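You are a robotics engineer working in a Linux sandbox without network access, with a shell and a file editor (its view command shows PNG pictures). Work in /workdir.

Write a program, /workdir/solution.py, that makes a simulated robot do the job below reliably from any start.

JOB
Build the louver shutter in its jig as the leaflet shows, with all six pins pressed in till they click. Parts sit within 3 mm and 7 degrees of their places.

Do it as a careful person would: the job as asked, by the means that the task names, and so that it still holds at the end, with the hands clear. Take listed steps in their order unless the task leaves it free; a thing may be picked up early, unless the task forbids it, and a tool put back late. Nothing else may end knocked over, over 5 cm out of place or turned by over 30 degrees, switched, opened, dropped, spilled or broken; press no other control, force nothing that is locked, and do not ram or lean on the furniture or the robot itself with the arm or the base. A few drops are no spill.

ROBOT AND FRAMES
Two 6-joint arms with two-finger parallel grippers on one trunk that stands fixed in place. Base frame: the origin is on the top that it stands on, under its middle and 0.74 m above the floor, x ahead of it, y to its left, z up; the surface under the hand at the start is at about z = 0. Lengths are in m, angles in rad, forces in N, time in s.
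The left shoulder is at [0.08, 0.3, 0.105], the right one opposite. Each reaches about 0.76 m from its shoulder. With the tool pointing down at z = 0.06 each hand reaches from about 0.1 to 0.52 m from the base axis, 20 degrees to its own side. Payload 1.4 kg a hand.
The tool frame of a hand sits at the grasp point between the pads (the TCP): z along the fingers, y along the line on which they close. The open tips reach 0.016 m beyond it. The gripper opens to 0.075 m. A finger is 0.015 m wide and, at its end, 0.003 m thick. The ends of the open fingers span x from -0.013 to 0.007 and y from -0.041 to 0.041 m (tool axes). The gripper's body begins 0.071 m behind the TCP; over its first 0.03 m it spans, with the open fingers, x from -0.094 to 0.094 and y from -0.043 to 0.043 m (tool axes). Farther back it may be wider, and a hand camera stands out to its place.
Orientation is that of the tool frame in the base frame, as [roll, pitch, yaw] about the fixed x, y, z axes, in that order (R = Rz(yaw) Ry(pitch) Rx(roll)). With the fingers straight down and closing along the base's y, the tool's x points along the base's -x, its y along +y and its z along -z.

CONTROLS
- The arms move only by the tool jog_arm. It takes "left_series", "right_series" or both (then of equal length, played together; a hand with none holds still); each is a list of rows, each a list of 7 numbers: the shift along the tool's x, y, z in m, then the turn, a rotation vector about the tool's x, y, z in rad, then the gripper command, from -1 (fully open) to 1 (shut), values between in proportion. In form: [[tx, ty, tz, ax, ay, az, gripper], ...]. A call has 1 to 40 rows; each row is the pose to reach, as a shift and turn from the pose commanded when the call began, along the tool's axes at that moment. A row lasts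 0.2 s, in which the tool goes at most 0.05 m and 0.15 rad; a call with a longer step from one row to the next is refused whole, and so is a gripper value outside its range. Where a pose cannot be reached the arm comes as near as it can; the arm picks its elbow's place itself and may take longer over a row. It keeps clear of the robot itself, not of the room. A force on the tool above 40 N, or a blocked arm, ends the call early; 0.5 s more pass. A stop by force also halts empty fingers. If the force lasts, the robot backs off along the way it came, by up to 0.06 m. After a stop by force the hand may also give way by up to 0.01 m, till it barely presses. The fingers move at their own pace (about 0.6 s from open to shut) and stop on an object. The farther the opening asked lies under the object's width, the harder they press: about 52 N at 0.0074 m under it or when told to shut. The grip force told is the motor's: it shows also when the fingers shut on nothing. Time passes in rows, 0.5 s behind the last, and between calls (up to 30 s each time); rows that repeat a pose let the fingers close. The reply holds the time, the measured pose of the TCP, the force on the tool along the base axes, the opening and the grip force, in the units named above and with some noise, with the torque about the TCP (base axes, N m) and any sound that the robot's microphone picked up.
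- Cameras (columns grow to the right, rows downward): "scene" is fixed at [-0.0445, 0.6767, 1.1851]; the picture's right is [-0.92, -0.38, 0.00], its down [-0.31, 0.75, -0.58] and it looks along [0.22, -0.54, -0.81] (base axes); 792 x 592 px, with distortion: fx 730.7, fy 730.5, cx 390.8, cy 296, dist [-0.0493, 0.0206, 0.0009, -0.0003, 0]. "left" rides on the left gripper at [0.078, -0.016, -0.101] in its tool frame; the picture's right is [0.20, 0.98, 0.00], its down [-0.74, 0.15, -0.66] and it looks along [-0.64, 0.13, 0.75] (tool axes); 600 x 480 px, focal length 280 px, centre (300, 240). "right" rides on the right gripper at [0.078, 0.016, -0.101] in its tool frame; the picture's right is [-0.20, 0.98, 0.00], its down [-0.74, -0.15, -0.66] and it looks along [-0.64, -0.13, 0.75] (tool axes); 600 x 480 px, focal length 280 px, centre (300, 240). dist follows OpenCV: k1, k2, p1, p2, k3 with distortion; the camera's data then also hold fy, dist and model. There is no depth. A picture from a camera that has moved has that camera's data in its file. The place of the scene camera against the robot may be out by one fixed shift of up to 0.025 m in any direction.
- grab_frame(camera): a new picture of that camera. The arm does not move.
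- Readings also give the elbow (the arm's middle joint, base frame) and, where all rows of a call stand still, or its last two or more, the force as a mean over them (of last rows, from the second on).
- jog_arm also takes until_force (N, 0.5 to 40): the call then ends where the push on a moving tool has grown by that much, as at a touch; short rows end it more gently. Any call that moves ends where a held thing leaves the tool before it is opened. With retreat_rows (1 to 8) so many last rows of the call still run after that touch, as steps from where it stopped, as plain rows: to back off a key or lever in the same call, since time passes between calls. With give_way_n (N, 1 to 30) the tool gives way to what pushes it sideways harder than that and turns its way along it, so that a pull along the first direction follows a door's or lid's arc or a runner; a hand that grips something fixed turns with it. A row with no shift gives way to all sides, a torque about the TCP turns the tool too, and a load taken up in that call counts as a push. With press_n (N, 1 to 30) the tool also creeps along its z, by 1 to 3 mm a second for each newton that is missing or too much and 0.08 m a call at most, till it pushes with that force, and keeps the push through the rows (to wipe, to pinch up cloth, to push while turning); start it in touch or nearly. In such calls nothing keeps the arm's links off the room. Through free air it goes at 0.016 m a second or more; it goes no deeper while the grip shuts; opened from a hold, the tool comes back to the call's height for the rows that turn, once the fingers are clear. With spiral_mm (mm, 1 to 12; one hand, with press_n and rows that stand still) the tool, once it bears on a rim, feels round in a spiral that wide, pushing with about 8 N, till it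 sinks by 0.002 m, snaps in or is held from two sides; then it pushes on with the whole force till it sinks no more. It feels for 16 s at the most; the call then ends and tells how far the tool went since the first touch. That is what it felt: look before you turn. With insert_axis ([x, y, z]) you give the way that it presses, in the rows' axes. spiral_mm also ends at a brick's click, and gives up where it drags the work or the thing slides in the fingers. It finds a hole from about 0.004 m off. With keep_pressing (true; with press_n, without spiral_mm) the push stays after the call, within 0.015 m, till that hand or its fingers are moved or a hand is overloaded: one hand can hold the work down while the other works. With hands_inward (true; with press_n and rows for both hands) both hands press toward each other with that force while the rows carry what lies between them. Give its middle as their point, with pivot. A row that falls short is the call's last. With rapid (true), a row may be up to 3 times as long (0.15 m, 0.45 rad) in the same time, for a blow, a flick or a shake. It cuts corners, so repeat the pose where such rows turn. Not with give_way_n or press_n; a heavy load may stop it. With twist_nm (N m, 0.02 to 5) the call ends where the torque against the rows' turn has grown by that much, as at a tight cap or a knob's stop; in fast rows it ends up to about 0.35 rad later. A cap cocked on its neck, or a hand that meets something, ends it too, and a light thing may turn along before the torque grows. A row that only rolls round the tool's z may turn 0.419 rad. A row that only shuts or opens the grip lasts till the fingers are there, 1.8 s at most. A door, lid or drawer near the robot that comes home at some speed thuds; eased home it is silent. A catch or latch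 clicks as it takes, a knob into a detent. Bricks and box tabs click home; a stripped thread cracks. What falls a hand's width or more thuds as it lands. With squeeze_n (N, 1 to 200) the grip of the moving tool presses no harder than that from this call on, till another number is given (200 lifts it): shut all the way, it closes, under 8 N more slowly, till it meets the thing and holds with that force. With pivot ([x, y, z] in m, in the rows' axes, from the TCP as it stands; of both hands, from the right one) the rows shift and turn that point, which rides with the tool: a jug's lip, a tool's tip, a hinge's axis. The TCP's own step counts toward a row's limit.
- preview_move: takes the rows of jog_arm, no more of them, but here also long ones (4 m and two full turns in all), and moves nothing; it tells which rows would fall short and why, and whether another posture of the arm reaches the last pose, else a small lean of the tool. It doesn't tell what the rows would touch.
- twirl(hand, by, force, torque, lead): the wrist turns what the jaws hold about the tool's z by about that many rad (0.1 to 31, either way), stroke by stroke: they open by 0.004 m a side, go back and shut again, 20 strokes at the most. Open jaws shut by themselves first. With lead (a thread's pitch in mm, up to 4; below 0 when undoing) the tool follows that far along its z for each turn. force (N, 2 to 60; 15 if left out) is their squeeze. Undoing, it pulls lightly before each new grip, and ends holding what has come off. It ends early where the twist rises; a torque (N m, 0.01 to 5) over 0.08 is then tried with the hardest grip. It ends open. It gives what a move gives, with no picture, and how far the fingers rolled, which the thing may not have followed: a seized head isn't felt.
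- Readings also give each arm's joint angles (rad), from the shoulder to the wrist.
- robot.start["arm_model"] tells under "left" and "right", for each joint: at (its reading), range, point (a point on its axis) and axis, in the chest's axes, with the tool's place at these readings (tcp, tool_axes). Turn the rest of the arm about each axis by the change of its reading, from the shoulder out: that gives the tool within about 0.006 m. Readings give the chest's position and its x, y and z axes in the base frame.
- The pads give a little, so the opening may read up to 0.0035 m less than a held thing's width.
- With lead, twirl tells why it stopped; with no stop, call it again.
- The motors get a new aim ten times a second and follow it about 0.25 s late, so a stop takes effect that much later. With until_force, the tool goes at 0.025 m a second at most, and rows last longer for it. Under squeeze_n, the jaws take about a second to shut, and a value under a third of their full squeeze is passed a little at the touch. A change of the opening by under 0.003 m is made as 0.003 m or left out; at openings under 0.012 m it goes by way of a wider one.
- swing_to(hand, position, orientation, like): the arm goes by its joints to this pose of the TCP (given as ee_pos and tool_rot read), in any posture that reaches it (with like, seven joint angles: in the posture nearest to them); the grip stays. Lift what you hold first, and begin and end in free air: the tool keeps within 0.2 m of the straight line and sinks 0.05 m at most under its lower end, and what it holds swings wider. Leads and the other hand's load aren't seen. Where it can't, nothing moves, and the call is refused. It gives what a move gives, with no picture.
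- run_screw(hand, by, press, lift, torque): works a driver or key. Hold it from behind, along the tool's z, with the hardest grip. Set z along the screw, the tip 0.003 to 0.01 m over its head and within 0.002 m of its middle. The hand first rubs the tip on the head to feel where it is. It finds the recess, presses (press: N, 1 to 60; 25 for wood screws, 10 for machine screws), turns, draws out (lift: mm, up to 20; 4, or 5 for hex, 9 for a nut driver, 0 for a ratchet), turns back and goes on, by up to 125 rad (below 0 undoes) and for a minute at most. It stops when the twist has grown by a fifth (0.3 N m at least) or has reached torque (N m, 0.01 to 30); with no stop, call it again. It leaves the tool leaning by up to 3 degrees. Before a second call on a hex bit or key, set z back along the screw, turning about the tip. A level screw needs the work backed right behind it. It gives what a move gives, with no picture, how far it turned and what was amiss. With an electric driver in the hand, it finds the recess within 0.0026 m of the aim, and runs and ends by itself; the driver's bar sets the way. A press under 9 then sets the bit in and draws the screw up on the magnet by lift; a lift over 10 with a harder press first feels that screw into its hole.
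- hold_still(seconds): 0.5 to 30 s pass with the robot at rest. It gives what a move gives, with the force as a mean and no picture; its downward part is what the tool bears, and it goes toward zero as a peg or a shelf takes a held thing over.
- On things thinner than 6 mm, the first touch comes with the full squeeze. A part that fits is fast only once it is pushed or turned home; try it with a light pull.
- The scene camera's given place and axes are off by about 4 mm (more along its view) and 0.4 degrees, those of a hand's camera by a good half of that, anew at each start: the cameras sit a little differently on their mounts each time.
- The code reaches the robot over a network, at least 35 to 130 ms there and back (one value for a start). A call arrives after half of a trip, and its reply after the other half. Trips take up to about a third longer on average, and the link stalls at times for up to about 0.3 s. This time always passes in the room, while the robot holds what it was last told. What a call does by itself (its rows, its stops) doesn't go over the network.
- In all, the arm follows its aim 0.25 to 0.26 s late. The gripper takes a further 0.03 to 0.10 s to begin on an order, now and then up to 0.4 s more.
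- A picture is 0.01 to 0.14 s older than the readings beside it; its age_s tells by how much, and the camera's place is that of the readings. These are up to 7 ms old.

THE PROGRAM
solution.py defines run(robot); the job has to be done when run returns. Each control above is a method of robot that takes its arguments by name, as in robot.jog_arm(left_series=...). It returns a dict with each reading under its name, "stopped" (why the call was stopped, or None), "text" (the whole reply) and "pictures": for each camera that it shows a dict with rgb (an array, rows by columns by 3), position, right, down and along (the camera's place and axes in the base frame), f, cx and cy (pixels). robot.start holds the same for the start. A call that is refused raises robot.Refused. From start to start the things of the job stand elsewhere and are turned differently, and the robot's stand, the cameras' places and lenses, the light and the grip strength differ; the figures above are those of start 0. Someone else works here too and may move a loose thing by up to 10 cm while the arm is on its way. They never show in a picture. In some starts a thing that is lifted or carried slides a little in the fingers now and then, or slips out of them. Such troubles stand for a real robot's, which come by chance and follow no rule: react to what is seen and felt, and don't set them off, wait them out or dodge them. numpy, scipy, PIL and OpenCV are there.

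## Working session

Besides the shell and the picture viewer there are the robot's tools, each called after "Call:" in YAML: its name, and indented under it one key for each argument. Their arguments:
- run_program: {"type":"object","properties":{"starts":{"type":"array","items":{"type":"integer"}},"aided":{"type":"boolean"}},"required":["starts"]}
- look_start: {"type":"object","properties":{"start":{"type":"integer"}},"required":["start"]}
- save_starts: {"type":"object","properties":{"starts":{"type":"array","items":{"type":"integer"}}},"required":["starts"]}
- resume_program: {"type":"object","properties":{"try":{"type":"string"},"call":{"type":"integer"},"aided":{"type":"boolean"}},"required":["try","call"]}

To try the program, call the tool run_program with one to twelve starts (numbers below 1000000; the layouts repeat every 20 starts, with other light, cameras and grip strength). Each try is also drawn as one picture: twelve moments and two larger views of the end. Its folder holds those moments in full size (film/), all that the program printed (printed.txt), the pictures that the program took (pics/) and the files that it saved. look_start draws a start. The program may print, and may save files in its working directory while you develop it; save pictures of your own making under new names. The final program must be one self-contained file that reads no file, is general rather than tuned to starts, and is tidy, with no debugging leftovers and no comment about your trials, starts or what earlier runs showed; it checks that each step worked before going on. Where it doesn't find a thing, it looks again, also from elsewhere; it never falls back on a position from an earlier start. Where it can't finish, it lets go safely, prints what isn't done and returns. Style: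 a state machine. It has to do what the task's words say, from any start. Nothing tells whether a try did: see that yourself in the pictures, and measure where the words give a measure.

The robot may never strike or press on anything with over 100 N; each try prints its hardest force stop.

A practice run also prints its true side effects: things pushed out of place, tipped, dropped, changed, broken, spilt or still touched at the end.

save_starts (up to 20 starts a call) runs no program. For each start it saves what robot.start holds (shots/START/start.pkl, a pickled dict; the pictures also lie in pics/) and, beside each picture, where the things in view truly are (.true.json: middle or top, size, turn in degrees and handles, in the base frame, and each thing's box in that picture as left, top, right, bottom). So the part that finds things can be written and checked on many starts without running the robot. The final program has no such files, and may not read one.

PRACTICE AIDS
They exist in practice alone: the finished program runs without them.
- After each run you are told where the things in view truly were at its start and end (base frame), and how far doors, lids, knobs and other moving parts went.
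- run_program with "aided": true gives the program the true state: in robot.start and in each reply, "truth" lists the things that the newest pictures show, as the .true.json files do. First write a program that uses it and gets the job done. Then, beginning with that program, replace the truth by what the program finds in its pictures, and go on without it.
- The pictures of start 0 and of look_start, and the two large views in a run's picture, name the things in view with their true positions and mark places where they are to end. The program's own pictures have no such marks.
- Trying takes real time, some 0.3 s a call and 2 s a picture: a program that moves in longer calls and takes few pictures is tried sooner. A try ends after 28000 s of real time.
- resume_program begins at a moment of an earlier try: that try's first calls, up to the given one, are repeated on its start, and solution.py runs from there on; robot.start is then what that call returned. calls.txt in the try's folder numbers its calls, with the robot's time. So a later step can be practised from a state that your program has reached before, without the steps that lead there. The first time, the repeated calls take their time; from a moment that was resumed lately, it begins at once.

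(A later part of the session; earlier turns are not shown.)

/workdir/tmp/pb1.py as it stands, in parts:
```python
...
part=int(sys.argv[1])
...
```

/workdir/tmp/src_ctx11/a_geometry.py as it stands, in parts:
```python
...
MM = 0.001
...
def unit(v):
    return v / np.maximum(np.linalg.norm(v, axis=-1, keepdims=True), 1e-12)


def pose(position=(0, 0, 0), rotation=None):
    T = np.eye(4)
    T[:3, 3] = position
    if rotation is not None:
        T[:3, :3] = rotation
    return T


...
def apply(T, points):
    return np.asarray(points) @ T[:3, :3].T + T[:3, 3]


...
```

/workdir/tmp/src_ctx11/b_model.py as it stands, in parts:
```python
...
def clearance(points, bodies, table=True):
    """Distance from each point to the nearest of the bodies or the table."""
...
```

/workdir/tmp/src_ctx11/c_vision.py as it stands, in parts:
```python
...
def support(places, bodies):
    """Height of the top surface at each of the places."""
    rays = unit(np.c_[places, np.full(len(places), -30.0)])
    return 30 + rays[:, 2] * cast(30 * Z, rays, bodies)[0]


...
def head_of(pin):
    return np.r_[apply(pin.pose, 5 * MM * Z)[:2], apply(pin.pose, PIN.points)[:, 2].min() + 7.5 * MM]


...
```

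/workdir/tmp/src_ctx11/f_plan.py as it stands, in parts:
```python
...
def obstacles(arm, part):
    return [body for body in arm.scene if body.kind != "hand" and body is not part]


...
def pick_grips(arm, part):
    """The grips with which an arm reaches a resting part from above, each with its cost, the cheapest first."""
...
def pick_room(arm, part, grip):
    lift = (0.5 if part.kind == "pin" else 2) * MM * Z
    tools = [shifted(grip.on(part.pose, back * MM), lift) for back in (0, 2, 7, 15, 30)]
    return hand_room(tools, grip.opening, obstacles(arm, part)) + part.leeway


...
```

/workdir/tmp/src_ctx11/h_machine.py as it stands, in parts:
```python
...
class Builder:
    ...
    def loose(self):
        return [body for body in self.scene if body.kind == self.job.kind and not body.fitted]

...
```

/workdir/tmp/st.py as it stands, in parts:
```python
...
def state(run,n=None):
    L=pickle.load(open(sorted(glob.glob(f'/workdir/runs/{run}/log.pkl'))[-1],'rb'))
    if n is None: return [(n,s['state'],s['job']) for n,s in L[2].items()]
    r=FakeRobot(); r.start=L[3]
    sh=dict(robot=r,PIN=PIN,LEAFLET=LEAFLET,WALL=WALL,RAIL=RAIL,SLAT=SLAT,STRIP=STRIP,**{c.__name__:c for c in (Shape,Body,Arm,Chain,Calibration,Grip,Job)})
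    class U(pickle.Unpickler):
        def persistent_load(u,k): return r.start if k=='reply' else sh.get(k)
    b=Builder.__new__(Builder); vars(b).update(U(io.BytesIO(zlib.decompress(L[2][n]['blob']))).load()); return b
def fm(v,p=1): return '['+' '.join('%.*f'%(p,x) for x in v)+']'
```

View /workdir/tmp/a.png

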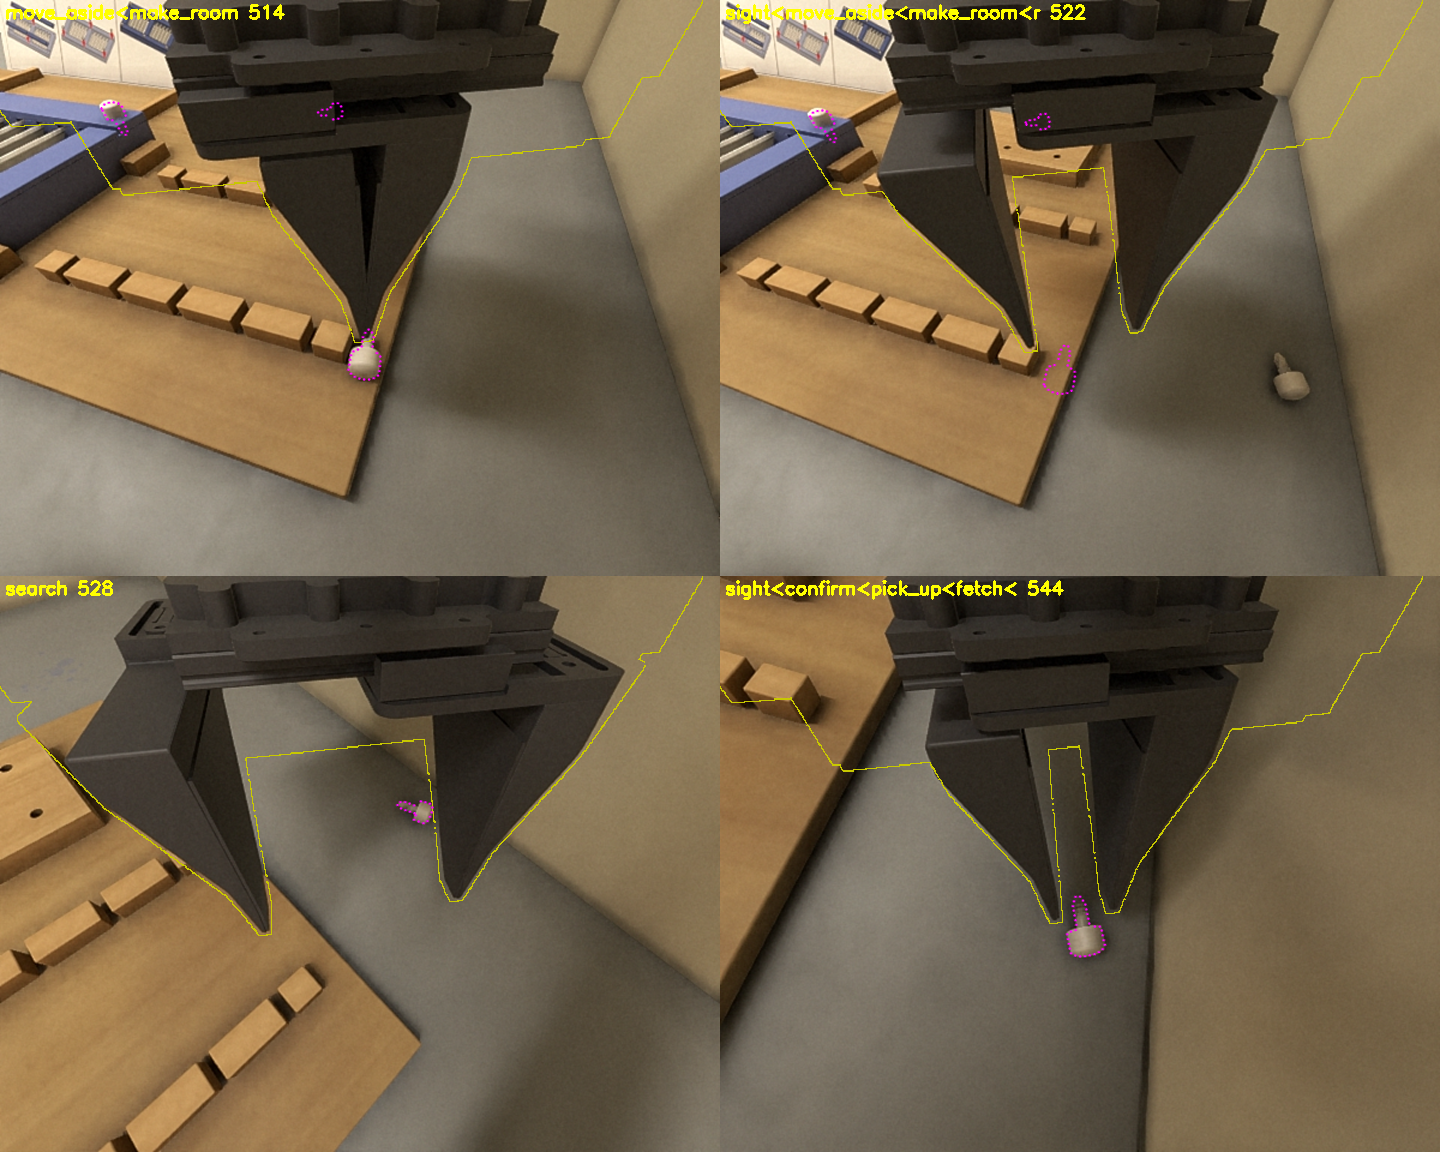

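```bash
cd /workdir; cat src/f_plan.py; cat tmp/st.py
```

```text
# ---------------------------------------------------------------- grips and plans

HALF_TURNS = np.array([np.eye(4)] + [pose(rotation=turn(np.pi * axis)) for axis in (X, Y, Z)])
SPINS = np.array([pose(rotation=turn(angle * DEG * Z)) for angle in range(0, 360, 10)])


class Grip:
    """A way to hold a part: the tool's pose in the part's frame, and the way back in the tool's own."""

    def __init__(self, place, away, width, opening, cost, spot):
        self.pose, self.away, self.width, self.opening, self.cost, self.spot = place, away, width, opening, cost, spot

    @property
    def final(self):
        """Whether a part can be fitted with this grip."""
        return self.spot in ("sides", "end")

    def on(self, part_pose, back=0.0):
        return part_pose @ self.pose @ pose(back * self.away)

    def turned(self, symmetry):
        return Grip(symmetry @ self.pose, self.away, self.width, self.opening, self.cost, self.spot)


def plank_grips(shape, spot, opening, depths, alongs):
    """Grips on a plank's "sides", as it is fitted, or on its "top" and bottom; earlier values are preferred."""
    quarter = int(spot == "top")
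    width, height = np.roll(shape.boxes[0, 1, 1:], quarter)
    grips = []
    for (i, along), (k, depth), pitch in product(enumerate(alongs), enumerate(depths), np.arange(-3, 7) * 0.1):
        R = upright(0, pitch)
        place = pose((along * MM - TIP * R[0, 2], 0, height - depth * MM - np.min(TIP_CORNERS @ R[2])), R)
        grips.append(Grip(pose(rotation=turn(quarter * 90 * DEG * X)) @ place, R[2], 2 * width, opening * MM,
                          0.2 * i + 0.3 * k + abs(pitch) + 2 * pitch ** 2 + quarter, spot))
    return grips


def pin_grips():
    """Grips on a pin's "shank", from its side or its point, on its "head" from the side, and on that from the "end"."""
    grips = []

    def add_shank(place, away, cost):
        grips.extend(Grip(place, away, 5.6 * MM, opening * MM, cost + extra, "shank") for opening, extra in ((21, 0), (14, 0.3), (10, 1.2)))

    pad = np.concatenate([finger_slice(z, 1, 0, 0.5) for z in np.arange(-8, 15.6, 0.5)]) * MM
    level = pose(rotation=turn(90 * DEG * Y))
    for backward, pitch, depth in product((0, 1), np.arange(-30, 31, 10) * DEG, (5, 3.5)):
        R = upright(np.pi * backward, pitch)
        along, _, height = R @ pad.T
        lift = -depth * MM - height.min()
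        at_axis, by_head = along[height + lift < 0], along[height + lift < 7.5 * MM]
        cost = 0.2 * (5 - depth) + 0.5 * abs(pitch) + 3 * max(abs(pitch) - 0.35, 0)
        shift = 3 * MM - by_head.min()
        contact = 11.8 * MM - shift - at_axis.min()
        if contact > 4.5 * MM:
            add_shank(level @ pose((shift, 0, lift), R), R[2], cost + 0.5 * backward + 0.1 * (8.8 - contact / MM))
        place, cost = level @ pose((-1.2 * MM - at_axis.max(), 0, lift), R), cost + (0 if backward else 1.3 - pitch)
        grips += [Grip(place, R[2], 15 * MM, opening * MM, cost + extra, "head") for opening, extra in ((23, 0), (19, 0.9))]
    for tilt in np.array([0, 20, -20, 38, -38]) * DEG:
        R, point = turn(tilt * Y), np.array([(1 + 6 * tilt) * MM, 0, TIP])
        origin = point + R[:, 2] * (np.max((TIP_CORNERS - point) @ R[:, 2]) + 3 * MM)
        add_shank(inverse(pose(origin, R)), -R[:, 2], 0.2 + 0.3 * abs(tilt))
    for tilt in np.array([0, 10, 20, 30, 38, 44]) * DEG:
        R, point = turn(tilt * Y) @ DOWN, np.array([(1 + 6 * tilt) * MM, 0, TIP])
        origin = point + R[:, 2] * (np.min((TIP_CORNERS - point) @ R[:, 2]) - 1.5 * MM)
        grips.append(Grip(inverse(pose(origin, R)), R[:, 2], 15 * MM, 24 * MM, 3 * tilt ** 2, "end"))
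    return grips


class Kind:
    """What there is to know for handling one kind of part; lengths count along a seat's z."""

    def __init__(self, symmetries, grips, hover, shortfall=0.0):
        self.symmetries, self.basic_grips, self.hover, self.shortfall = symmetries, grips, hover, shortfall
        self.grips = [grip.turned(symmetry) for grip in grips for symmetry in symmetries]


KINDS = {
    "rail": Kind(HALF_TURNS, plank_grips(RAIL, "sides", 48, (13,), (-15, 0, 15, -35, 35))
                 + plank_grips(RAIL, "top", 46, (13,), (0, -35, 35)), 0.045),
    "slat": Kind(HALF_TURNS, plank_grips(SLAT, "sides", 22, (9, 6), (-15, 0, 15, -35, 35))
                 + plank_grips(SLAT, "top", 43, (8, 4.5), (0, -25, 25, -45, 45)), 0.068, 0.023),
    "strip": Kind(HALF_TURNS, plank_grips(STRIP, "sides", 46, (6,), (0, -20, 20, -45, 45))
                  + plank_grips(STRIP, "top", 24, (12,), (0, -50, 50)), 0.03),
    "pin": Kind(SPINS, pin_grips(), 0.035),
}


def hand_room(tools, opening, bodies):
    """How far the hand stays from the bodies at the tightest of the poses."""
    return clearance(apply_each(np.array(tools), hand_points(round(opening / MM))), bodies).min()


def obstacles(arm, part):
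    return [body for body in arm.scene if body.kind != "hand" and body is not part]


def shortfall(arm, part, seat, in_hand, width):
    """How far before its seat a part has to be let go for the hand to stay clear; None if too far."""
    for short in np.r_[np.arange(0, KINDS[part.kind].shortfall, 3 * MM), KINDS[part.kind].shortfall]:
        if hand_room([seat @ pose(short * Z) @ inverse(in_hand)], width, obstacles(arm, part)) > (0.5 * MM if short else -0.5 * MM):
            return short
    return None


def berth(arm, part, seat, in_hand, width):
    """The cost of fitting a part as it lies in a hand, and its pose in the hand as the seat has it."""
    kind = KINDS[part.kind]
    stretch = max(np.linalg.norm((seat[:3, 3] - apply(arm.model.base, arm.chain.points[0]))[:2]) - 0.46, 0)
    grips = kind.symmetries @ inverse(in_hand)
    ease = np.minimum(*(arm.model.ease(seat @ pose(height * Z) @ grips) for height in (0, kind.hover)))
    ease[(seat @ grips)[:, 2, 2] > -0.55] = -1
    for k in np.argsort(-ease)[:6]:
        short = shortfall(arm, part, seat, inverse(grips[k]), width) if ease[k] > 0 else None
        if short is not None:
            return 3 * (0.35 - ease[k]) + 10 * short + 10 * stretch, inverse(grips[k])
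    return np.inf, None


def fitting_grips(arm, part, seat):
    """The grips with which an arm could fit a part, each with its cost."""
    costs = [(grip.cost + berth(arm, part, seat, inverse(grip.pose), grip.width)[0], grip) for grip in KINDS[part.kind].basic_grips if grip.final]
    return [(cost, grip) for cost, grip in costs if cost < np.inf]


def pick_grips(arm, part):
    """The grips with which an arm reaches a resting part from above, each with its cost, the cheapest first."""
    grips = [grip for grip in KINDS[part.kind].grips if part.pose[2, :3] @ grip.pose[:3, 2] < -0.65]
    if not grips:
        return []
    tools = np.array([[grip.on(part.pose, back) for grip in grips] for back in (0, 0.035)])
    ease = arm.model.ease(tools).min(0)
    costs = np.array([grip.cost for grip in grips]) + 3 * (0.35 - ease) + 2 * np.abs(tools[0, :, 2, 1])
    for failure in arm.failures:
        costs += np.exp(-np.sum(((tools[0] - failure)[:, :3] / (0.7, 0.7, 0.7, 0.03)) ** 2, (1, 2)))
    return [(costs[k], grips[k]) for k in np.argsort(costs) if ease[k] > 0]


def pick_room(arm, part, grip):
    lift = (0.5 if part.kind == "pin" else 2) * MM * Z
    tools = [shifted(grip.on(part.pose, back * MM), lift) for back in (0, 2, 7, 15, 30)]
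    return hand_room(tools, grip.opening, obstacles(arm, part)) + part.leeway


def plan_pick(arms, parts, seat):
    """The part, arm and grip with which a seat is filled most easily, handovers included; planks go by their turn."""
    final = {arm: min([cost for cost, _ in fitting_grips(arm, parts[0], seat)] + [9]) for arm in arms}
    options = []
    for part, (arm, other) in product(parts, (arms, arms[::-1])):
        for cost, grip in pick_grips(arm, part):
            passed = {"shank": 1 + final[other], "head": 1.5 + final[arm]}.get(grip.spot, min(1 + final[other], 2 + final[arm]))
            cost += part.doubt + (0 if part.kind == "pin" else 4 * parts.index(part))
            options.append((cost + (0 if grip.spot == "sides" else passed), cost, passed, part, arm, grip))
    best, plan = np.inf, None
    for least, cost, passed, part, arm, grip in sorted(options, key=lambda o: o[0]):
        if least >= best:
            break
        room = pick_room(arm, part, grip)
        if room > 1.2 * MM:
            direct = berth(arm, part, seat, inverse(grip.pose), grip.width)[0] if grip.spot == "sides" else np.inf
            cost += min(direct, passed) + 0.4 * max(4 - room / MM, 0)
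            if cost < best:
                best, plan = cost, (part, arm, grip)
    return plan


def plan_touch(arms, part, top):
    """The arm whose shut fingertips get at a point on top of a part most easily, and its tool's pose there."""
    tools = np.array([pose(top, upright(yaw * DEG, pitch)) @ pose((-1 * MM, 0, -TIP)) for yaw in range(0, 360, 30) for pitch in (0, 0.2, 0.4)])
    room = np.array([hand_room([tool], 0, obstacles(arms[0], part)) for tool in tools])
    merit = np.array([arm.model.ease(tools) + 50 * np.minimum(room, 2 * MM) - 0.5 * tools[:, 2, 2] for arm in arms])
    which, k = np.unravel_index(merit.argmax(), merit.shape)
    return arms[which], tools[k]


def room_between_hands(giver, grip):
    """The least gap between the hands while a grip takes over what the giver holds."""
    giving, part = pose(Z), pose(Z) @ giver.in_hand
    closed = [Body("hand", hand_shape(round(width / MM)), T) for width, T in ((giver.grip.width, giving), (grip.width, grip.on(part)))]
    coming = hand_room([grip.on(part, back * MM) for back in (0, 12, 35)], grip.opening, closed[:1])
    if coming < 2 * MM:
        return coming
    return min(coming, hand_room([giving @ pose(back * MM * giver.grip.away) for back in (0, 12, 35)], giver.grip.opening, closed[1:]))


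def meeting(giver, taker, options):
    """The best of the taker's grips, and a pose in the air at which both hands reach the part at ease."""
    middle = apply(giver.model.base, (0.27, 0, 0.16))
    giving = np.array([inverse(giver.in_hand) @ pose(back * giver.grip.away) for back in (0, 0.05)])

    def score(places, chosen):
        total = -2 * places[:, 2, 3] - 0.25 * np.array([options[k][0] for k in chosen])
        taking = np.array([[grip.on(np.eye(4), back) for _, grip in options] for back in (0, 0.06)])[:, chosen]
        ease = []
        for arm, tools in ((giver, places @ giving[:, None]), (taker, places @ taking)):
            ease.append(arm.model.ease(tools).min(0))
            lowest = apply_each(tools[0], HAND_CORNERS)[..., 2].min(1)
            total += 0.12 * -(tools[0] @ arm.mount)[:, 2, 2] - 10 * np.maximum(0.085 - lowest, 0)
        return total + ease[0] + ease[1] + np.where(np.minimum(*ease) > 0.03, 0, 3 * np.minimum(*ease) - 1), np.minimum(*ease)

    count = 4000
    places = poses(middle + RANDOM.uniform(-1, 1, (count, 3)) * (0.07, 0.1, 0.05), Rotation.from_quat(RANDOM.normal(size=(count, 4))).as_matrix())
    chosen = RANDOM.integers(len(options), size=count)
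    for size in (0.3, 0.15, 0.07):
        order = np.argsort(-score(places, chosen)[0])[:30]
        order = np.r_[order, np.repeat(order, 30)]
        nudge = size * RANDOM.normal(size=(len(order), 6)) * (np.arange(len(order)) >= 30)[:, None]
        places = poses(np.clip(places[order, :3, 3] + 0.1 * nudge[:, :3], middle - (0.09, 0.14, 0.06), middle + (0.09, 0.14, 0.07)),
                       Rotation.from_rotvec(nudge[:, 3:]).as_matrix() @ places[order, :3, :3])
        chosen = chosen[order]
    total, ease = score(places, chosen)
    around = obstacles(giver, giver.held)
    for k in np.argsort(-total)[:150]:
        grip = options[chosen[k]][1]
        tools = [grip.on(places[k], back) for back in (0, 0.06)] + list(places[k] @ giving)
        if ease[k] > 0.03 and min(hand_room(tools, 0.03, around), clearance(apply(places[k], giver.held.shape.points), around).min()) > 0.02:
            return grip, places[k]
    return None


def plan_pass(giver, taker, seat):
    """A handover after which the taker can fit the part, or else one that lets the giver take it anew."""
    kind = KINDS[giver.held.kind]
    relays = [(grip.cost, grip) for grip in kind.basic_grips if grip.spot in ("sides", "shank")]
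    for wanted in (fitting_grips(taker, giver.held, seat), relays):
        options = []
        for cost, basic in sorted(wanted, key=lambda w: w[0]):
            if len(options) >= 16 and cost > min(option[0] for option in options) + 0.8:
                break
            for grip in map(basic.turned, kind.symmetries[::max(len(kind.symmetries) // 12, 1)]):
                room = room_between_hands(giver, grip) / MM
                crossed = 1 - abs((giver.in_hand @ grip.pose)[1, 1]) if giver.held.kind == "pin" else 1
                if room > 2:
                    options.append((cost + 0.5 * max(4.5 - room, 0) + 0.05 * max(10 - room, 0) + 0.5 * (1 - crossed), grip))
        options.sort(key=lambda o: o[0])
        for count in (16, 60) if options else ():
            plan = meeting(giver, taker, options[:count])
            if plan is not None:
                return plan
    return None


def in_sight(view, targets, bodies, reach):
    """How squarely from above a view shows each target within a range."""
    sight = targets - view.eye
    distance = np.linalg.norm(sight, axis=1)
    shown = view.shows(view.project(targets), 25) & (distance < reach) & (cast(view.eye, unit(sight), bodies)[0] > distance - 12 * MM)
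    return shown * -sight[:, 2] / distance


def vantage(arms, targets, weights, reach):
    """The arm and pose from which a camera has most of the weighted targets in view within a range."""
    count, best, around = 500, (0, None, None), obstacles(arms[0], None)
    spots = targets[RANDOM.choice(len(targets), count, p=weights / weights.sum())]
    for arm in arms:
        spots[:, 2] = np.maximum(reach * RANDOM.uniform(0.3, 0.45, count), 0.085)
        places = spots + RANDOM.normal(size=(count, 3)) * (0.05, 0.05, 0)
        outward = places - apply(arm.model.base, arm.chain.points[0])
        yaws = np.arctan2(outward[:, 1], outward[:, 0]) + RANDOM.normal(0, 0.6, count)
        tools = poses(places, [upright(yaw, pitch) for yaw, pitch in zip(yaws, RANDOM.uniform(-0.35, 0.6, count))])
        view = arm.view_of(arm.robot.start["pictures"][arm.side])
        for tool in tools[arm.model.ease(tools) > 0.05]:
            view.camera = tool @ arm.mount
            if weights @ in_sight(view, targets, [], reach) > best[0] and hand_room([tool], arm.opening, around) > 0.025:
                best = max(best, (weights @ in_sight(view, targets, around, reach), arm, tool), key=lambda b: b[0])
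    if best[1] is None:
        raise Trouble("no camera gets a view")
    return best[1:]


def resting_place(arm):
    """A pose of the tool at which what it holds lies level and free, away from the frame."""
    part, count = arm.held, 4000
    around, points = obstacles(arm, part), apply(arm.in_hand, part.shape.filling)
    spots = RANDOM.uniform((-0.16, -0.52, 0), (0.22, 0.52, 0), (count, 3))
    level = min((upright(0, pitch) for pitch in np.arange(-0.7, 0.9, 0.02)), key=lambda R: np.ptp(points @ R[2]))
    tools = poses(spots, turns(Z, RANDOM.uniform(-np.pi, np.pi, count)) @ level)
    thirds = depths(tools, points, around).reshape(count, 3, -1).max(2)
    tools[:, 2, 3] = np.maximum(thirds.max(1), depths(tools, TIP_CORNERS, around).max(1)) + 1 * MM
    even = tools[:, 2, 3] - thirds[:, [0, 2]].min(1) < 3.5 * MM
    if part.kind == "pin":
        ground = depths(tools, (0.025 * SPINS[::4, :3, 0]) @ level + arm.in_hand[:3, 3], around)
        even = np.ptp(ground, axis=1) < 1 * MM
    outside = np.all(np.any(np.abs(apply_each(tools, points)[..., :2]) > (0.125, 0.21), axis=2), axis=1)
    tools = tools[even & outside & (arm.model.ease(tools) > 0.1)]
    others = [body for body in around if body.kind not in ("jig", "frame")]
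    for least in (0.02, 0.005):
        for tool in tools[np.argsort(-arm.model.ease(tools))]:
            if clearance(apply(tool, points) + 0.03 * Z, around).min() > 0.02 and clearance(apply(tool, points), others, False).min() > least \
                    and hand_room([shifted(tool, 3 * MM * Z)], arm.grip.opening, around) > 2 * MM:
                return tool
    raise Trouble(f"there is no place to put the {part.kind} down")
from dev import *
import io,zlib
class FakeRobot:
    class Refused(Exception): pass
def state(run,n=None):
    L=pickle.load(open(sorted(glob.glob(f'/workdir/runs/{run}/log.pkl'))[-1],'rb'))
    if n is None: return [(n,s['state'],s['job']) for n,s in L[2].items()]
    r=FakeRobot(); r.start=L[3]
    sh=dict(robot=r,PIN=PIN,LEAFLET=LEAFLET,WALL=WALL,RAIL=RAIL,SLAT=SLAT,STRIP=STRIP,**{c.__name__:c for c in (Shape,Body,Arm,Chain,Calibration,Grip,Job)})
    class U(pickle.Unpickler):
        def persistent_load(u,k): return r.start if k=='reply' else sh.get(k)
    b=Builder.__new__(Builder); vars(b).update(U(io.BytesIO(zlib.decompress(L[2][n]['blob']))).load()); return b
def fm(v,p=1): return '['+' '.join('%.*f'%(p,x) for x in v)+']'
```

```bash
cd /workdir/tmp; export OMP_NUM_THREADS=1; cat > mr.py <<'E'
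from st import *
for d in sorted(glob.glob('/workdir/runs/02[567]_*')):
    run=d.split('/')[-1]
    for n,s,j in state(run):
        if s=='make_room' and j.startswith('pin'):
            b=state(run,n); part=min(b.loose(),key=lambda p:p.doubt-p.strayed); around=obstacles(b.arms[0],part)
            best=sorted(((pick_room(a,part,g)/MM,g.spot,g.opening*1e3,c) for a in b.arms for c,g in pick_grips(a,part)),reverse=True)[:2]
            aside=unit(np.cross(Z,part.pose[:3,2])); core=apply(part.pose,np.outer((-14,-7,0,7),Z)*MM)
            aside=max((aside,-aside),key=lambda way:clearance(core+4*MM*way,around).sum())
            print(run,n,len(b.loose()),fm(part.pose[:3,3]/MM),fm(part.pose[:3,2],2),'leeway %.1f'%(part.leeway/MM),['%.1f %s %d %.1f'%x for x in best],fm(support(head_of(part)[:2]+np.outer((0,7,14,25),aside[:2])*MM,around)/MM))
E
python mr.py; grep -n "def support" -A12 ../src/c_vision.py; grep -n "def depths" -A8 ../src/*.py; for r in 026_start22 026_start35 026_start53 027_start42 027_start43 027_start50 027_start57; do grep -A14 MAKE_ROOM ../runs/$r/log.txt | grep -v "orient\|TEXT\|settle\|CHOOSE" | grep "MAKE_R\|pin at\|RECOV" | head -4 | cut -c1-140; echo; done
```

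```text
025_start24 319 1 [216.8 -317.9 19.5] [0.50 -0.87 0.00] leeway 1.0 ['-0.2 head 19 2.2', '-0.2 head 19 1.9'] [12.0 12.0 12.0 0.0]
025_start30 244 1 [-1.7 -457.2 7.5] [-0.91 -0.42 0.00] leeway 1.0 ['0.2 head 19 4.7', '-0.2 head 19 4.2'] [0.0 0.0 0.0 0.0]
026_start22 619 3 [106.7 -325.5 19.4] [-0.42 -0.91 0.01] leeway 0.0 ['-0.3 head 19 3.2', '-0.4 head 19 2.5'] [26.7 12.0 12.0 12.0]
026_start22 626 3 [99.0 -322.6 19.4] [-0.44 -0.90 0.02] leeway 0.4 ['0.2 shank 10 4.0', '-0.2 shank 10 3.1'] [12.0 12.0 12.0 12.0]
026_start35 544 1 [209.6 -240.6 19.5] [-0.54 0.84 -0.00] leeway 0.0 ['-1.1 shank 10 3.6', '-1.2 head 19 2.3'] [12.0 12.0 12.0 12.0]
026_start53 561 1 [213.8 -320.2 19.6] [0.07 1.00 0.01] leeway 0.0 ['-2.5 shank 10 3.7', '-2.6 shank 10 2.3'] [12.0 12.0 12.0 12.0]
027_start42 535 1 [106.8 -326.3 19.5] [-0.44 -0.90 0.02] leeway 0.0 ['-0.3 head 19 2.6', '-0.3 head 19 3.2'] [12.0 12.0 12.0 12.0]
027_start43 505 2 [250.3 -369.2 7.5] [0.03 -1.00 -0.01] leeway 0.0 ['0.4 shank 10 2.7', '0.2 shank 10 2.4'] [0.0 0.0 0.0 0.0]
027_start43 547 1 [-86.9 -208.4 19.4] [0.97 -0.23 0.01] leeway 0.0 ['-1.1 shank 10 4.2', '-1.2 shank 10 3.5'] [12.0 12.0 12.0 12.0]
027_start44 511 2 [-58.9 -440.1 19.5] [-0.98 -0.17 -0.01] leeway 0.0 ['1.1 head 19 4.7', '0.8 head 23 3.0'] [12.0 12.0 0.0 0.0]
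027_start44 592 1 [216.2 -318.4 19.4] [0.56 -0.83 -0.01] leeway 0.0 ['-1.1 head 19 2.4', '-1.2 head 19 2.7'] [12.0 12.0 12.0 12.0]
027_start50 537 1 [-1.7 -457.4 7.3] [-0.92 -0.39 -0.02] leeway 0.0 ['-1.0 head 19 4.7', '-1.3 head 19 4.2'] [0.0 0.0 0.0 0.0]
027_start57 621 1 [250.4 -330.5 7.3] [-0.10 -0.99 -0.01] leeway 0.0 ['0.9 shank 10 3.5', '0.9 shank 10 3.1'] [0.0 0.0 0.0 0.0]
343:def support(places, bodies):
344-    """Height of the top surface at each of the places."""
345-    rays = unit(np.c_[places, np.full(len(places), -30.0)])
346-    return 30 + rays[:, 2] * cast(30 * Z, rays, bodies)[0]
347-
348-
349-def depths(stack, points, bodies):
350-    """How far under the top surface the points lie at each of the poses."""
351-    world = apply_each(stack, points)
352-    cells, index = np.unique(np.rint(world[..., :2] / 0.003).reshape(-1, 2) @ (1, 1j), return_inverse=True)
353-    return support(0.003 * np.c_[cells.real, cells.imag], bodies)[index].reshape(world.shape[:2]) - world[..., 2]
354-
355-
--
473:    def support_for(self, guess, shifts):
474-        """For each shift of a pin: how well its inside, its surroundings and its contour agree, and how much of it is in sight."""
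475-        mask = np.zeros(self.size, np.uint8)
476-        for hull in PIN.hulls:
477-            cv2.fillConvexPoly(mask, cv2.convexHull(np.int32(8 * self.project(apply(guess, hull)))), 1, shift=3)
478-        cells = np.rint(self.project(guess[:3, 3] + shifts) - self.project(guess[:3, 3])).astype(int).clip(-12, 12) + 12
479-        inside, rim = (np.float32(a[12:-12, 12:-12] / mask.sum()) for a in (mask, cv2.dilate(mask, np.ones((13, 13))) - mask))
480-        contour = grain_of(cv2.GaussianBlur(np.float32(mask), None, 0.9))[12:-12, 12:-12] / 40
481-        on, around, edges, told = (cv2.matchTemplate(image, pattern, cv2.TM_CCORR)[cells[:, 1], cells[:, 0]] for image, pattern in (
482-            (self.cream, inside), (np.maximum(self.cream, 0), rim), (self.grain, contour), (self.told, inside)))
483-        return 0.65 * (on - around) + edges, told
484-
485-
../src/c_vision.py:349:def depths(stack, points, bodies):
../src/c_vision.py-350-    """How far under the top surface the points lie at each of the poses."""
../src/c_vision.py-351-    world = apply_each(stack, points)
../src/c_vision.py-352-    cells, index = np.unique(np.rint(world[..., :2] / 0.003).reshape(-1, 2) @ (1, 1j), return_inverse=True)
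../src/c_vision.py-353-    return support(0.003 * np.c_[cells.real, cells.imag], bodies)[index].reshape(world.shape[:2]) - world[..., 2]
../src/c_vision.py-354-
../src/c_vision.py-355-
../src/c_vision.py-356-def strange_pixels(view, bodies, material):
../src/c_vision.py-357-    """A picture at a third of the size: 1 where a material shows that the bodies don't account for, -1 where another does."""
619 MAKE_ROOM t=1772 cpu=233 pin 4 
626       pin at [99.0 -322.6 19.4] [-0.44 -0.90 0.02] [-2.3 0.5 0.0 -0.3 0.2 -1.1]
626 MAKE_ROOM t=1800 cpu=245 pin 4 
633       pin at [93.8 -319.8 19.6] [-0.46 -0.89 0.02] [0.3 0.1 0.1 -0.1 0.4 -1.5]

544 MAKE_ROOM t=1533 cpu=182 pin 6 
553       pin at [218.0 -235.4 19.3] [-0.55 0.83 0.01] [3.4 2.0 -0.2 0.8 0.5 0.9]
555       pin at [218.0 -235.5 19.5] [-0.54 0.84 0.02] [-0.1 -0.0 0.2 0.4 0.2 -0.9]

561 MAKE_ROOM t=1578 cpu=186 pin 6 
569       pin at [222.8 -321.4 19.5] [0.05 1.00 0.03] [3.0 -0.7 -0.1 1.4 -0.3 0.9]
571       pin at [223.4 -321.2 19.5] [0.09 1.00 0.01] [0.6 0.2 0.0 -1.0 0.0 -2.1]

535 MAKE_ROOM t=1402 cpu=104 pin 6 
544       pin at [98.8 -322.6 19.4] [-0.44 -0.90 0.02] [-2.7 1.0 -0.0 -0.3 0.1 0.4]
546       pin at [99.1 -322.3 19.5] [-0.42 -0.91 -0.01] [0.3 0.4 0.0 1.7 -0.7 1.1]

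505 MAKE_ROOM t=1388 cpu=141 pin 5 
512       pin at [261.0 -368.9 7.4] [0.00 -1.00 0.01] [4.7 0.1 -0.1 -1.4 0.1 -1.5]
547 MAKE_ROOM t=1517 cpu=152 pin 6 
556       pin at [-87.9 -214.2 19.4] [0.97 -0.22 -0.01] [0.4 -0.0 0.1 0.3 1.3 0.5]

537 MAKE_ROOM t=1458 cpu=107 pin 6 
545       pin at [-0.1 -462.4 7.5] [-0.94 -0.34 0.02] [-0.8 0.5 0.2 -0.8 2.3 -3.1]
547       pin at [0.5 -462.5 7.5] [-0.93 -0.36 -0.00] [0.6 -0.1 -0.0 0.5 -1.4 1.3]
550       pin at [0.8 -461.0 7.5] [-0.93 -0.37 -0.00] [0.3 1.6 0.1 0.1 -0.1 0.4]

621 MAKE_ROOM t=1693 cpu=144 pin 6 
628       pin at [252.8 -330.6 7.3] [-0.08 -1.00 -0.03] [-3.6 0.5 -0.0 1.0 -0.2 1.5]
630       pin at [252.5 -330.5 7.4] [-0.12 -0.99 -0.00] [-0.3 0.1 0.2 -1.7 0.6 -2.2]
633       pin at [252.4 -330.4 7.4] [-0.12 -0.99 0.01] [-0.2 0.1 -0.0 -0.5 0.1 0.0]
```

```bash
cd /workdir; ls; wc -l src/*; cat build.sh; diff -r src tmp/src_ctx11
```

```text
build.sh
dev
pics
runs
shots
solution.py
src
start0
tmp
   174 src/a_geometry.py
   167 src/b_model.py
   501 src/c_vision.py
   161 src/d_chain.py
   278 src/e_arm.py
   294 src/f_plan.py
   358 src/g_skills.py
   282 src/h_machine.py
  2215 total
#!/bin/bash
# build.sh [dev files...] : concatenates the modules (and dev files) into solution.py
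cd /workdir; cat src/[a-y]_*.py "$@" > solution.py; python -c "import ast;ast.parse(open('solution.py').read())" && wc -l solution.py
diff -r src/g_skills.py tmp/src_ctx11/g_skills.py
234,235c234,235
<     def goal(self, x, y, z, tilt=0.0, swing=0.0):
<         return self.frame.pose @ self.seat @ place(x, y, z, turn((swing * Z - tilt * Y) * DEG)) @ inverse(self.arm.in_hand)
---
>     def goal(self, x, y, z, tilt=0.0):
>         return self.frame.pose @ self.seat @ place(x, y, z, turn(-tilt * DEG * Y)) @ inverse(self.arm.in_hand)
291,292c291,292
<         for lead, start, depth in ((1.5, 48, 33), (1.5, 35, 27), (6, 50, 30)):
<             self.push((lead * far, -1, start, 5 * far), (lead * far, -0.8, depth, 5 * far), (-8 * far, -1, depth, 5 * far))
---
>         for start, depth in ((48, 33), (35, 27)):
>             self.push((1.5 * far, -1, start, 5 * far), (1.5 * far, -0.8, depth, 5 * far), (-8 * far, -1, depth, 5 * far))
295,297c295
<         astray = np.clip(self.offset(76 * far)[1] + 0.2, 0, 3)                  # the far end must not catch on its groove's lip
<         y, swing = -1 - astray / 2, -astray * far / 152 / DEG
<         held_back, _, above = self.push((-7 * far, y, depth, 5 * far, swing), (-7 * far, y, depth - 10, 0, swing), step=0.001)
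---
>         held_back, beside, above = self.push((-7 * far, -1, depth - 10), step=0.001)
299,300c297
<         _, beside, height = np.abs([self.offset(-76), self.offset(76)]).max(0)
<         if held_back * far < 1.8 or above > 2 or beside > 2.4 or height > 29.5:
---
>         if held_back * far < 1.8 or abs(beside) > 3.2 or above > 2 or max(self.height(-76), self.height(76)) > 29.5:
321,330c318,319
<         hole = min(holes, key=np.linalg.norm)
<         if np.linalg.norm(hole) > 1:
<             self.arm.settle(self.goal(*hole, 19))
<         self.peck(hole, 19, 9, 12.2)
<         self.push((0, 0, 9), (0, 0, 6.5), highest=10)
<         self.click(*self.peck((0, 0), 11, 1.5, 6.6), -2)
<         return 0.022
< 
<     def peck(self, middle, high, low, inside):
<         """Sets the pin's point down at and round a spot till it sinks in; tells where it did."""
---
>         x, y = min(holes, key=np.linalg.norm)
>         self.push((x, y, 18), (x, y, 10.5), (0, 0, 10), (0, 0, 6.5), highest=10)
332,337c321,327
<         for x, y in np.add(middle, ((0, 0), (2.5 * inward, 0), (-2.5 * inward, 0), (0, 2), (0, -2), (4.5 * inward, 0))):
<             self.push(*[(x, y, z) for z in lift], (x, y, low))
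<             if self.height() < inside:
<                 return x, y
<             lift = [high]
<         raise Trouble("the pin does not find its hole")
---
>         for x, y in ((0, 0), (2.5 * inward, 0), (-2.5 * inward, 0), (0, 2), (0, -2), (4.5 * inward, 0)):
>             self.push(*[(x, y, z) for z in lift], (x, y, 1.5))
>             if self.height() < 6.6:
>                 self.click(x, y, -2)
>                 return 0.022
>             lift = [11]
>         raise Trouble("the pin does not find the frame's hole")
```

```bash
cd /workdir; cat src/h_machine.py
```

```text
# ---------------------------------------------------------------- the state machine

class Job:
    """One seat to fill."""

    def __init__(self, kind, seat, name):
        self.kind, self.seat, self.name = kind, seat, name
        self.part, self.done = None, False
        self.presses = self.attempts = 0


class Builder:
    """Each state is a method that does one step and returns the next state.

    find_jig > calibrate > choose > [search, make_room] > fetch > route > [hand_over] > fit > check > judge > [press] > choose ... > finish
    Any trouble leads to recover, and too much of it to give_up."""

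    TOUR = ((0.3, 0.0, 0.0, 0.05, 0.0), (0.24, 0.45, 0.7, 0.0, 0.0), (0.36, 0.7, -0.5, 0.3, 0.0),
            (0.42, 0.85, 0.0, 0.75, 0.0), (0.34, 0.3, 0.2, 0.2, 0.6), (0.28, 0.1, -0.3, 0.1, -0.45))
    GROUND = np.array(list(product(np.arange(-0.2, 0.3, 0.02), np.arange(-0.58, 0.59, 0.02))))
    MOST_STEPS, MOST_SETBACKS, MOST_LOOKS = 400, 10, 14

    def __init__(self, robot):
        self.robot, self.scene = robot, kit()
        self.frame = self.scene[1]
        self.arms = [Arm(robot, side, self.scene) for side in ("left", "right")]
        self.jobs = [Job("rail", RAIL_SEAT, "middle rail")]
        for kind, seats in (("slat", SLAT_SEATS), ("strip", STRIP_SEATS), ("pin", PIN_SEATS)):
            self.jobs += [Job(kind, seat, f"{kind} {k + 1}") for k, seat in enumerate(seats)]
        self.job = self.plan = self.trouble = self.worker = None
        self.lost, self.views = [], []
        self.faults = Trouble, ValueError, cv2.error, robot.Refused
        self.setbacks = self.looks = 0
        self.hopes = {kind: np.full(len(self.GROUND), 0.003) for kind in KINDS}     # where a search is worth while
        self.hopes["pin"][(self.GROUND[:, 0] > -0.15) & (np.abs(self.GROUND[:, 1] + 0.365) < 0.18)] = 1
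        self.patience = {"rail": 0, "slat": 0, "strip": 0, "pin": 8}                # looks to spend while there are other parts

    @property
    def seat(self):
        return self.frame.pose @ self.job.seat

    @property
    def holder(self):
        return next((arm for arm in self.arms if arm.held is not None), None)

    def other(self, arm):
        return self.arms[1 - self.arms.index(arm)]

    def loose(self):
        return [body for body in self.scene if body.kind == self.job.kind and not body.fitted]

    def lose(self, part):
        self.scene.remove(part)
        self.lost.append(part)
        part.fitted = part.aloft = False
        distance = np.linalg.norm(self.GROUND - part.pose[:2, 3], axis=1)
        self.hopes[part.kind] += 3 * np.exp(-(distance / (0.09 + 0.3 * part.shape.boxes[0, 1, 0])) ** 2)
        self.patience[part.kind] = max(self.patience[part.kind], 4)

    def survey(self, targets, weights):
        """Takes the better placed camera to where it sees most of the targets."""
        arm, tool = vantage(self.arms, targets, weights, 0.27)
        self.other(arm).park()
        arm.asked = FULL_OPENING
        arm.travel(tool)
        return arm

    def count_pins(self, view):
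        """Judges anew which pins lie where a view reaches. One is doubted where none was to be had before."""
        self.views = self.views[-9:] + [view]
        shown = [pin for pin in self.loose() if view.shows(view.project(head_of(pin)), 15) and np.linalg.norm(head_of(pin) - view.eye) < 0.3]
        self.scene[:] = [body for body in self.scene if body not in shown]
        around = obstacles(self.arms[0], None)
        for pin in find_pins(self.views, [head_of(pin) for pin in shown] + round_spots(view, around), around):
            pin.doubt += 0.5 * sum(np.linalg.norm(gap(pin.pose, old.pose)[:3]) < 12 * MM for old in self.lost)
            self.scene.append(pin)

    def run(self, state):
        for _ in range(self.MOST_STEPS):
            try:
                state = state()
            except self.faults as trouble:
                self.trouble, state = trouble, self.recover
            if state is None:
                break
        self.finish()

    def find_jig(self):
        """Each arm finds the jig in its first picture, or else from other places above the table."""
        for arm, outward in zip(self.arms, (1, -1)):
            places = [(0.3, 0.3, 0.15), (0.27, 0.17, 0.17), (0.36, 0.24, 0.2)]
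            while not arm.find_jig(arm.picture()):
                if not places:
                    raise Trouble("the jig is not to be seen")
                arm.jog([pose(np.multiply(places.pop(0), (1, outward, 1)), DOWN)])
        return self.calibrate

    def calibrate(self):
        """Each arm looks at the jig from a few postures, well above it, and learns its own errors."""
        for arm, inward in zip(self.arms, (-1, 1)):
            sightings = 0
            for radius, bearing, roll, pitch, lean in self.TOUR:
                R = turn(inward * bearing * Z)
                T = pose(arm.chain.points[0] * (1, 1, 0) + radius * R[:, 0] + 0.14 * Z,
                         R @ turn(inward * lean * X) @ upright(inward * roll, pitch))
                arm.travel(arm.model.base @ T)
                sightings += arm.look().oriented
            arm.park()
            if sightings < 4:
                raise Trouble("the jig is not where it seemed to be")
        return self.choose

    def choose(self):
        job = next((job for job in self.jobs if not job.done), None)
        if job is None:
            return None
        if job is not self.job:
            self.job, self.setbacks, self.looks = job, 0, 0
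        parts = self.loose()
        known = sum(body.kind == job.kind and (body.fitted or body.doubt < 0.8) for body in self.scene)
        if not parts or self.patience[job.kind] > 0 and known < sum(other.kind == job.kind for other in self.jobs):
            return self.search
        self.plan = plan_pick(self.arms, [part for part in parts if part.strayed] or parts, self.seat)
        return self.make_room if self.plan is None else self.fetch

    def make_room(self):
        """The fingers may come closer to the neighbours, and what lies loose is moved away from them."""
        part = min(self.loose(), key=lambda part: part.doubt - part.strayed)
        movable = part.strayed or part.kind == "pin" and part.pose[2, 2] > -0.9
        part.leeway += (0.4 if movable else 1) * MM
        if part.leeway > (2.1 if movable else 3.5) * MM:
            self.lose(part)
            raise Trouble(f"no hand gets at a {part.kind}")
        if movable:
            arm, tool = plan_touch(self.arms, part, top_of(part))
            self.other(arm).park()
            move_aside(arm, part, tool)
        return self.choose

    def search(self):
        """One look at the likeliest place that has not been looked at."""
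        kind, hopes = self.job.kind, self.hopes[self.job.kind]
        self.looks += 1
        self.patience[kind] -= 1
        if self.looks > self.MOST_LOOKS and not self.loose():
            self.trouble = f"no {kind} is to be found"
            return self.give_up
        around = obstacles(self.arms[0], None)
        ground = np.c_[self.GROUND, support(self.GROUND, around) + 2 * MM]
        view = self.survey(ground, hopes).look()
        hopes[in_sight(view, ground, around, 0.28) > 0] *= 0.25
        if kind == "pin":
            self.count_pins(view)
            return self.choose
        part = next(part for part in self.lost if part.kind == kind)
        if not find_plank([view], part, around):
            return self.choose
        part.rest, points = part.pose, apply(part.pose, part.shape.filling)
        if not find_plank([self.survey(points, np.ones(len(points))).look(), view], part, around):
            return self.choose
        self.lost.remove(part)
        self.scene.append(part)
        part.rest, part.strayed, part.leeway = part.pose, True, 0
        return self.judge if part is self.job.part else self.choose

    def fetch(self):
        part, arm, grip = self.plan
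        self.job.part, self.job.attempts = None, 0
        self.other(arm).park()
        pick_up(arm, part, grip)
        return self.route

    def route(self):
        """Decides whether the hand that holds the part can fit it, has to hand it over, or had better take it anew."""
        arm = self.holder
        self.other(arm).park()
        self.job.attempts += 1
        if self.job.attempts > 5:
            return self.put_down
        in_hand = berth(arm, arm.held, self.seat, arm.in_hand, arm.grip.width)[1]
        if in_hand is not None and arm.grip.final:
            arm.hold(arm.held, in_hand)
            return self.fit
        self.plan = plan_pass(arm, self.other(arm), self.seat)
        return self.put_down if self.plan is None else self.hand_over

    def hand_over(self):
        hand_over(self.holder, self.other(self.holder), *self.plan)
        return self.route

    def put_down(self):
        put_down(self.holder)
        raise Trouble("the part has to be taken anew")

    def fit(self):
        self.worker = self.holder
        self.job.part, self.job.presses, self.worker.heard = self.worker.held, 0, ""
        Fitting(self.worker, self.frame, self.job.seat, self.job.part).fit()
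        return self.check

    def check(self):
        """A pin is home once it has clicked; anything else is looked at, if need be from several sides."""
        arm, part, seat = self.worker, self.job.part, self.seat
        part.pose = part.rest = seat
        if part.kind == "pin" and "snap" in arm.heard:
            self.job.done = True
            return self.choose
        if part.kind == "slat":
            overhead = (pose(seat[:3, 3] + (-0.015, -back, 0.075), turn(lean * DEG * X) @ DOWN) for lean, back in ((15, 0.02), (35, 0.04)))
            arm.travel(next(filter(arm.reaches, overhead), arm.tool))
        wider = {"strip": [((6, 2, 4), (2, 1, 1))], "pin": [((2, 2, 6), (4, 4, 1)), ((5, 5, 7), (14, 14, 1))]}
        doubts = [((0.7, 1, 0.7), (1.5, 0.3, 0.3))] + wider.get(part.kind, [((2, 2, 10), (3, 4, 2))])
        for attempt in range(3):
            if attempt:
                points = apply(seat, part.shape.filling)
                arm = self.survey(points, np.ones(len(points)))
                part.pose = shifted(seat, 4 * attempt * MM * Z) if part.kind == "pin" else seat
            if refine(arm, look_at_frame(arm, self.frame), part, [spread(*doubt, seat[:3, :3]) for doubt in doubts], least=0.68):
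                return self.judge
        raise Missing(part)

    def judge(self):
        job = self.job
        beside, proud = misfit(job.part, self.seat)
        job.part.fitted = beside < 3 * MM
        if job.part.fitted and proud < 2.5 * MM and (job.kind != "pin" or job.presses > 1):
            job.done = True
            return self.choose
        if job.part.fitted and job.presses < 3:
            return self.press
        job.part.fitted, job.part.strayed = False, True
        raise Trouble(f"the {job.name} is not in its seat")

    def press(self):
        part = self.job.part
        self.job.presses += 1
        self.worker, tool = plan_touch(self.arms, part, apply(self.seat, part.shape.boxes[:, 1, 2].max() * Z))
        self.worker.in_hand, self.worker.heard = inverse(tool) @ self.seat, ""
        self.other(self.worker).park()
        Fitting(self.worker, self.frame, self.job.seat, part).press(max(misfit(part, self.seat)[1] / MM, 2))
        return self.check

    def recover(self):
        """Gets the hands clear, notes what has gone missing, and takes the job up where it stands."""
        print("trouble:", self.trouble)
        self.setbacks += 1
        if isinstance(self.trouble, Missing):
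            self.lose(self.trouble.part)
        if self.setbacks > self.MOST_SETBACKS:
            return self.give_up
        if self.job is None:
            return self.find_jig
        for arm in self.arms:
            arm.jog([arm.aim] * 2)
            if arm.tool[2, 3] < 0.075:
                arm.rise(0.02)
        if self.holder is not None:
            return self.route
        return self.check if self.job.part is not None and self.job.part.fitted and not self.job.done else self.choose

    def give_up(self):
        print("giving up:", self.trouble)
        return None

    def finish(self):
        """Lays down what is still held, takes the hands clear and tells what is not done."""
        for arm in self.arms if self.job is not None else ():
            for step in [put_down] * 2 + [Arm.park] * 2:
                try:
                    if step is Arm.park or arm.held is not None:
                        step(arm)
                except self.faults as trouble:
                    print("trouble:", trouble)
        undone = [job.name for job in self.jobs if not job.done]
        print("not done: " + ", ".join(undone) if undone else "the shutter is built")


def run(robot):
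    builder = Builder(robot)
    builder.run(builder.find_jig)
```

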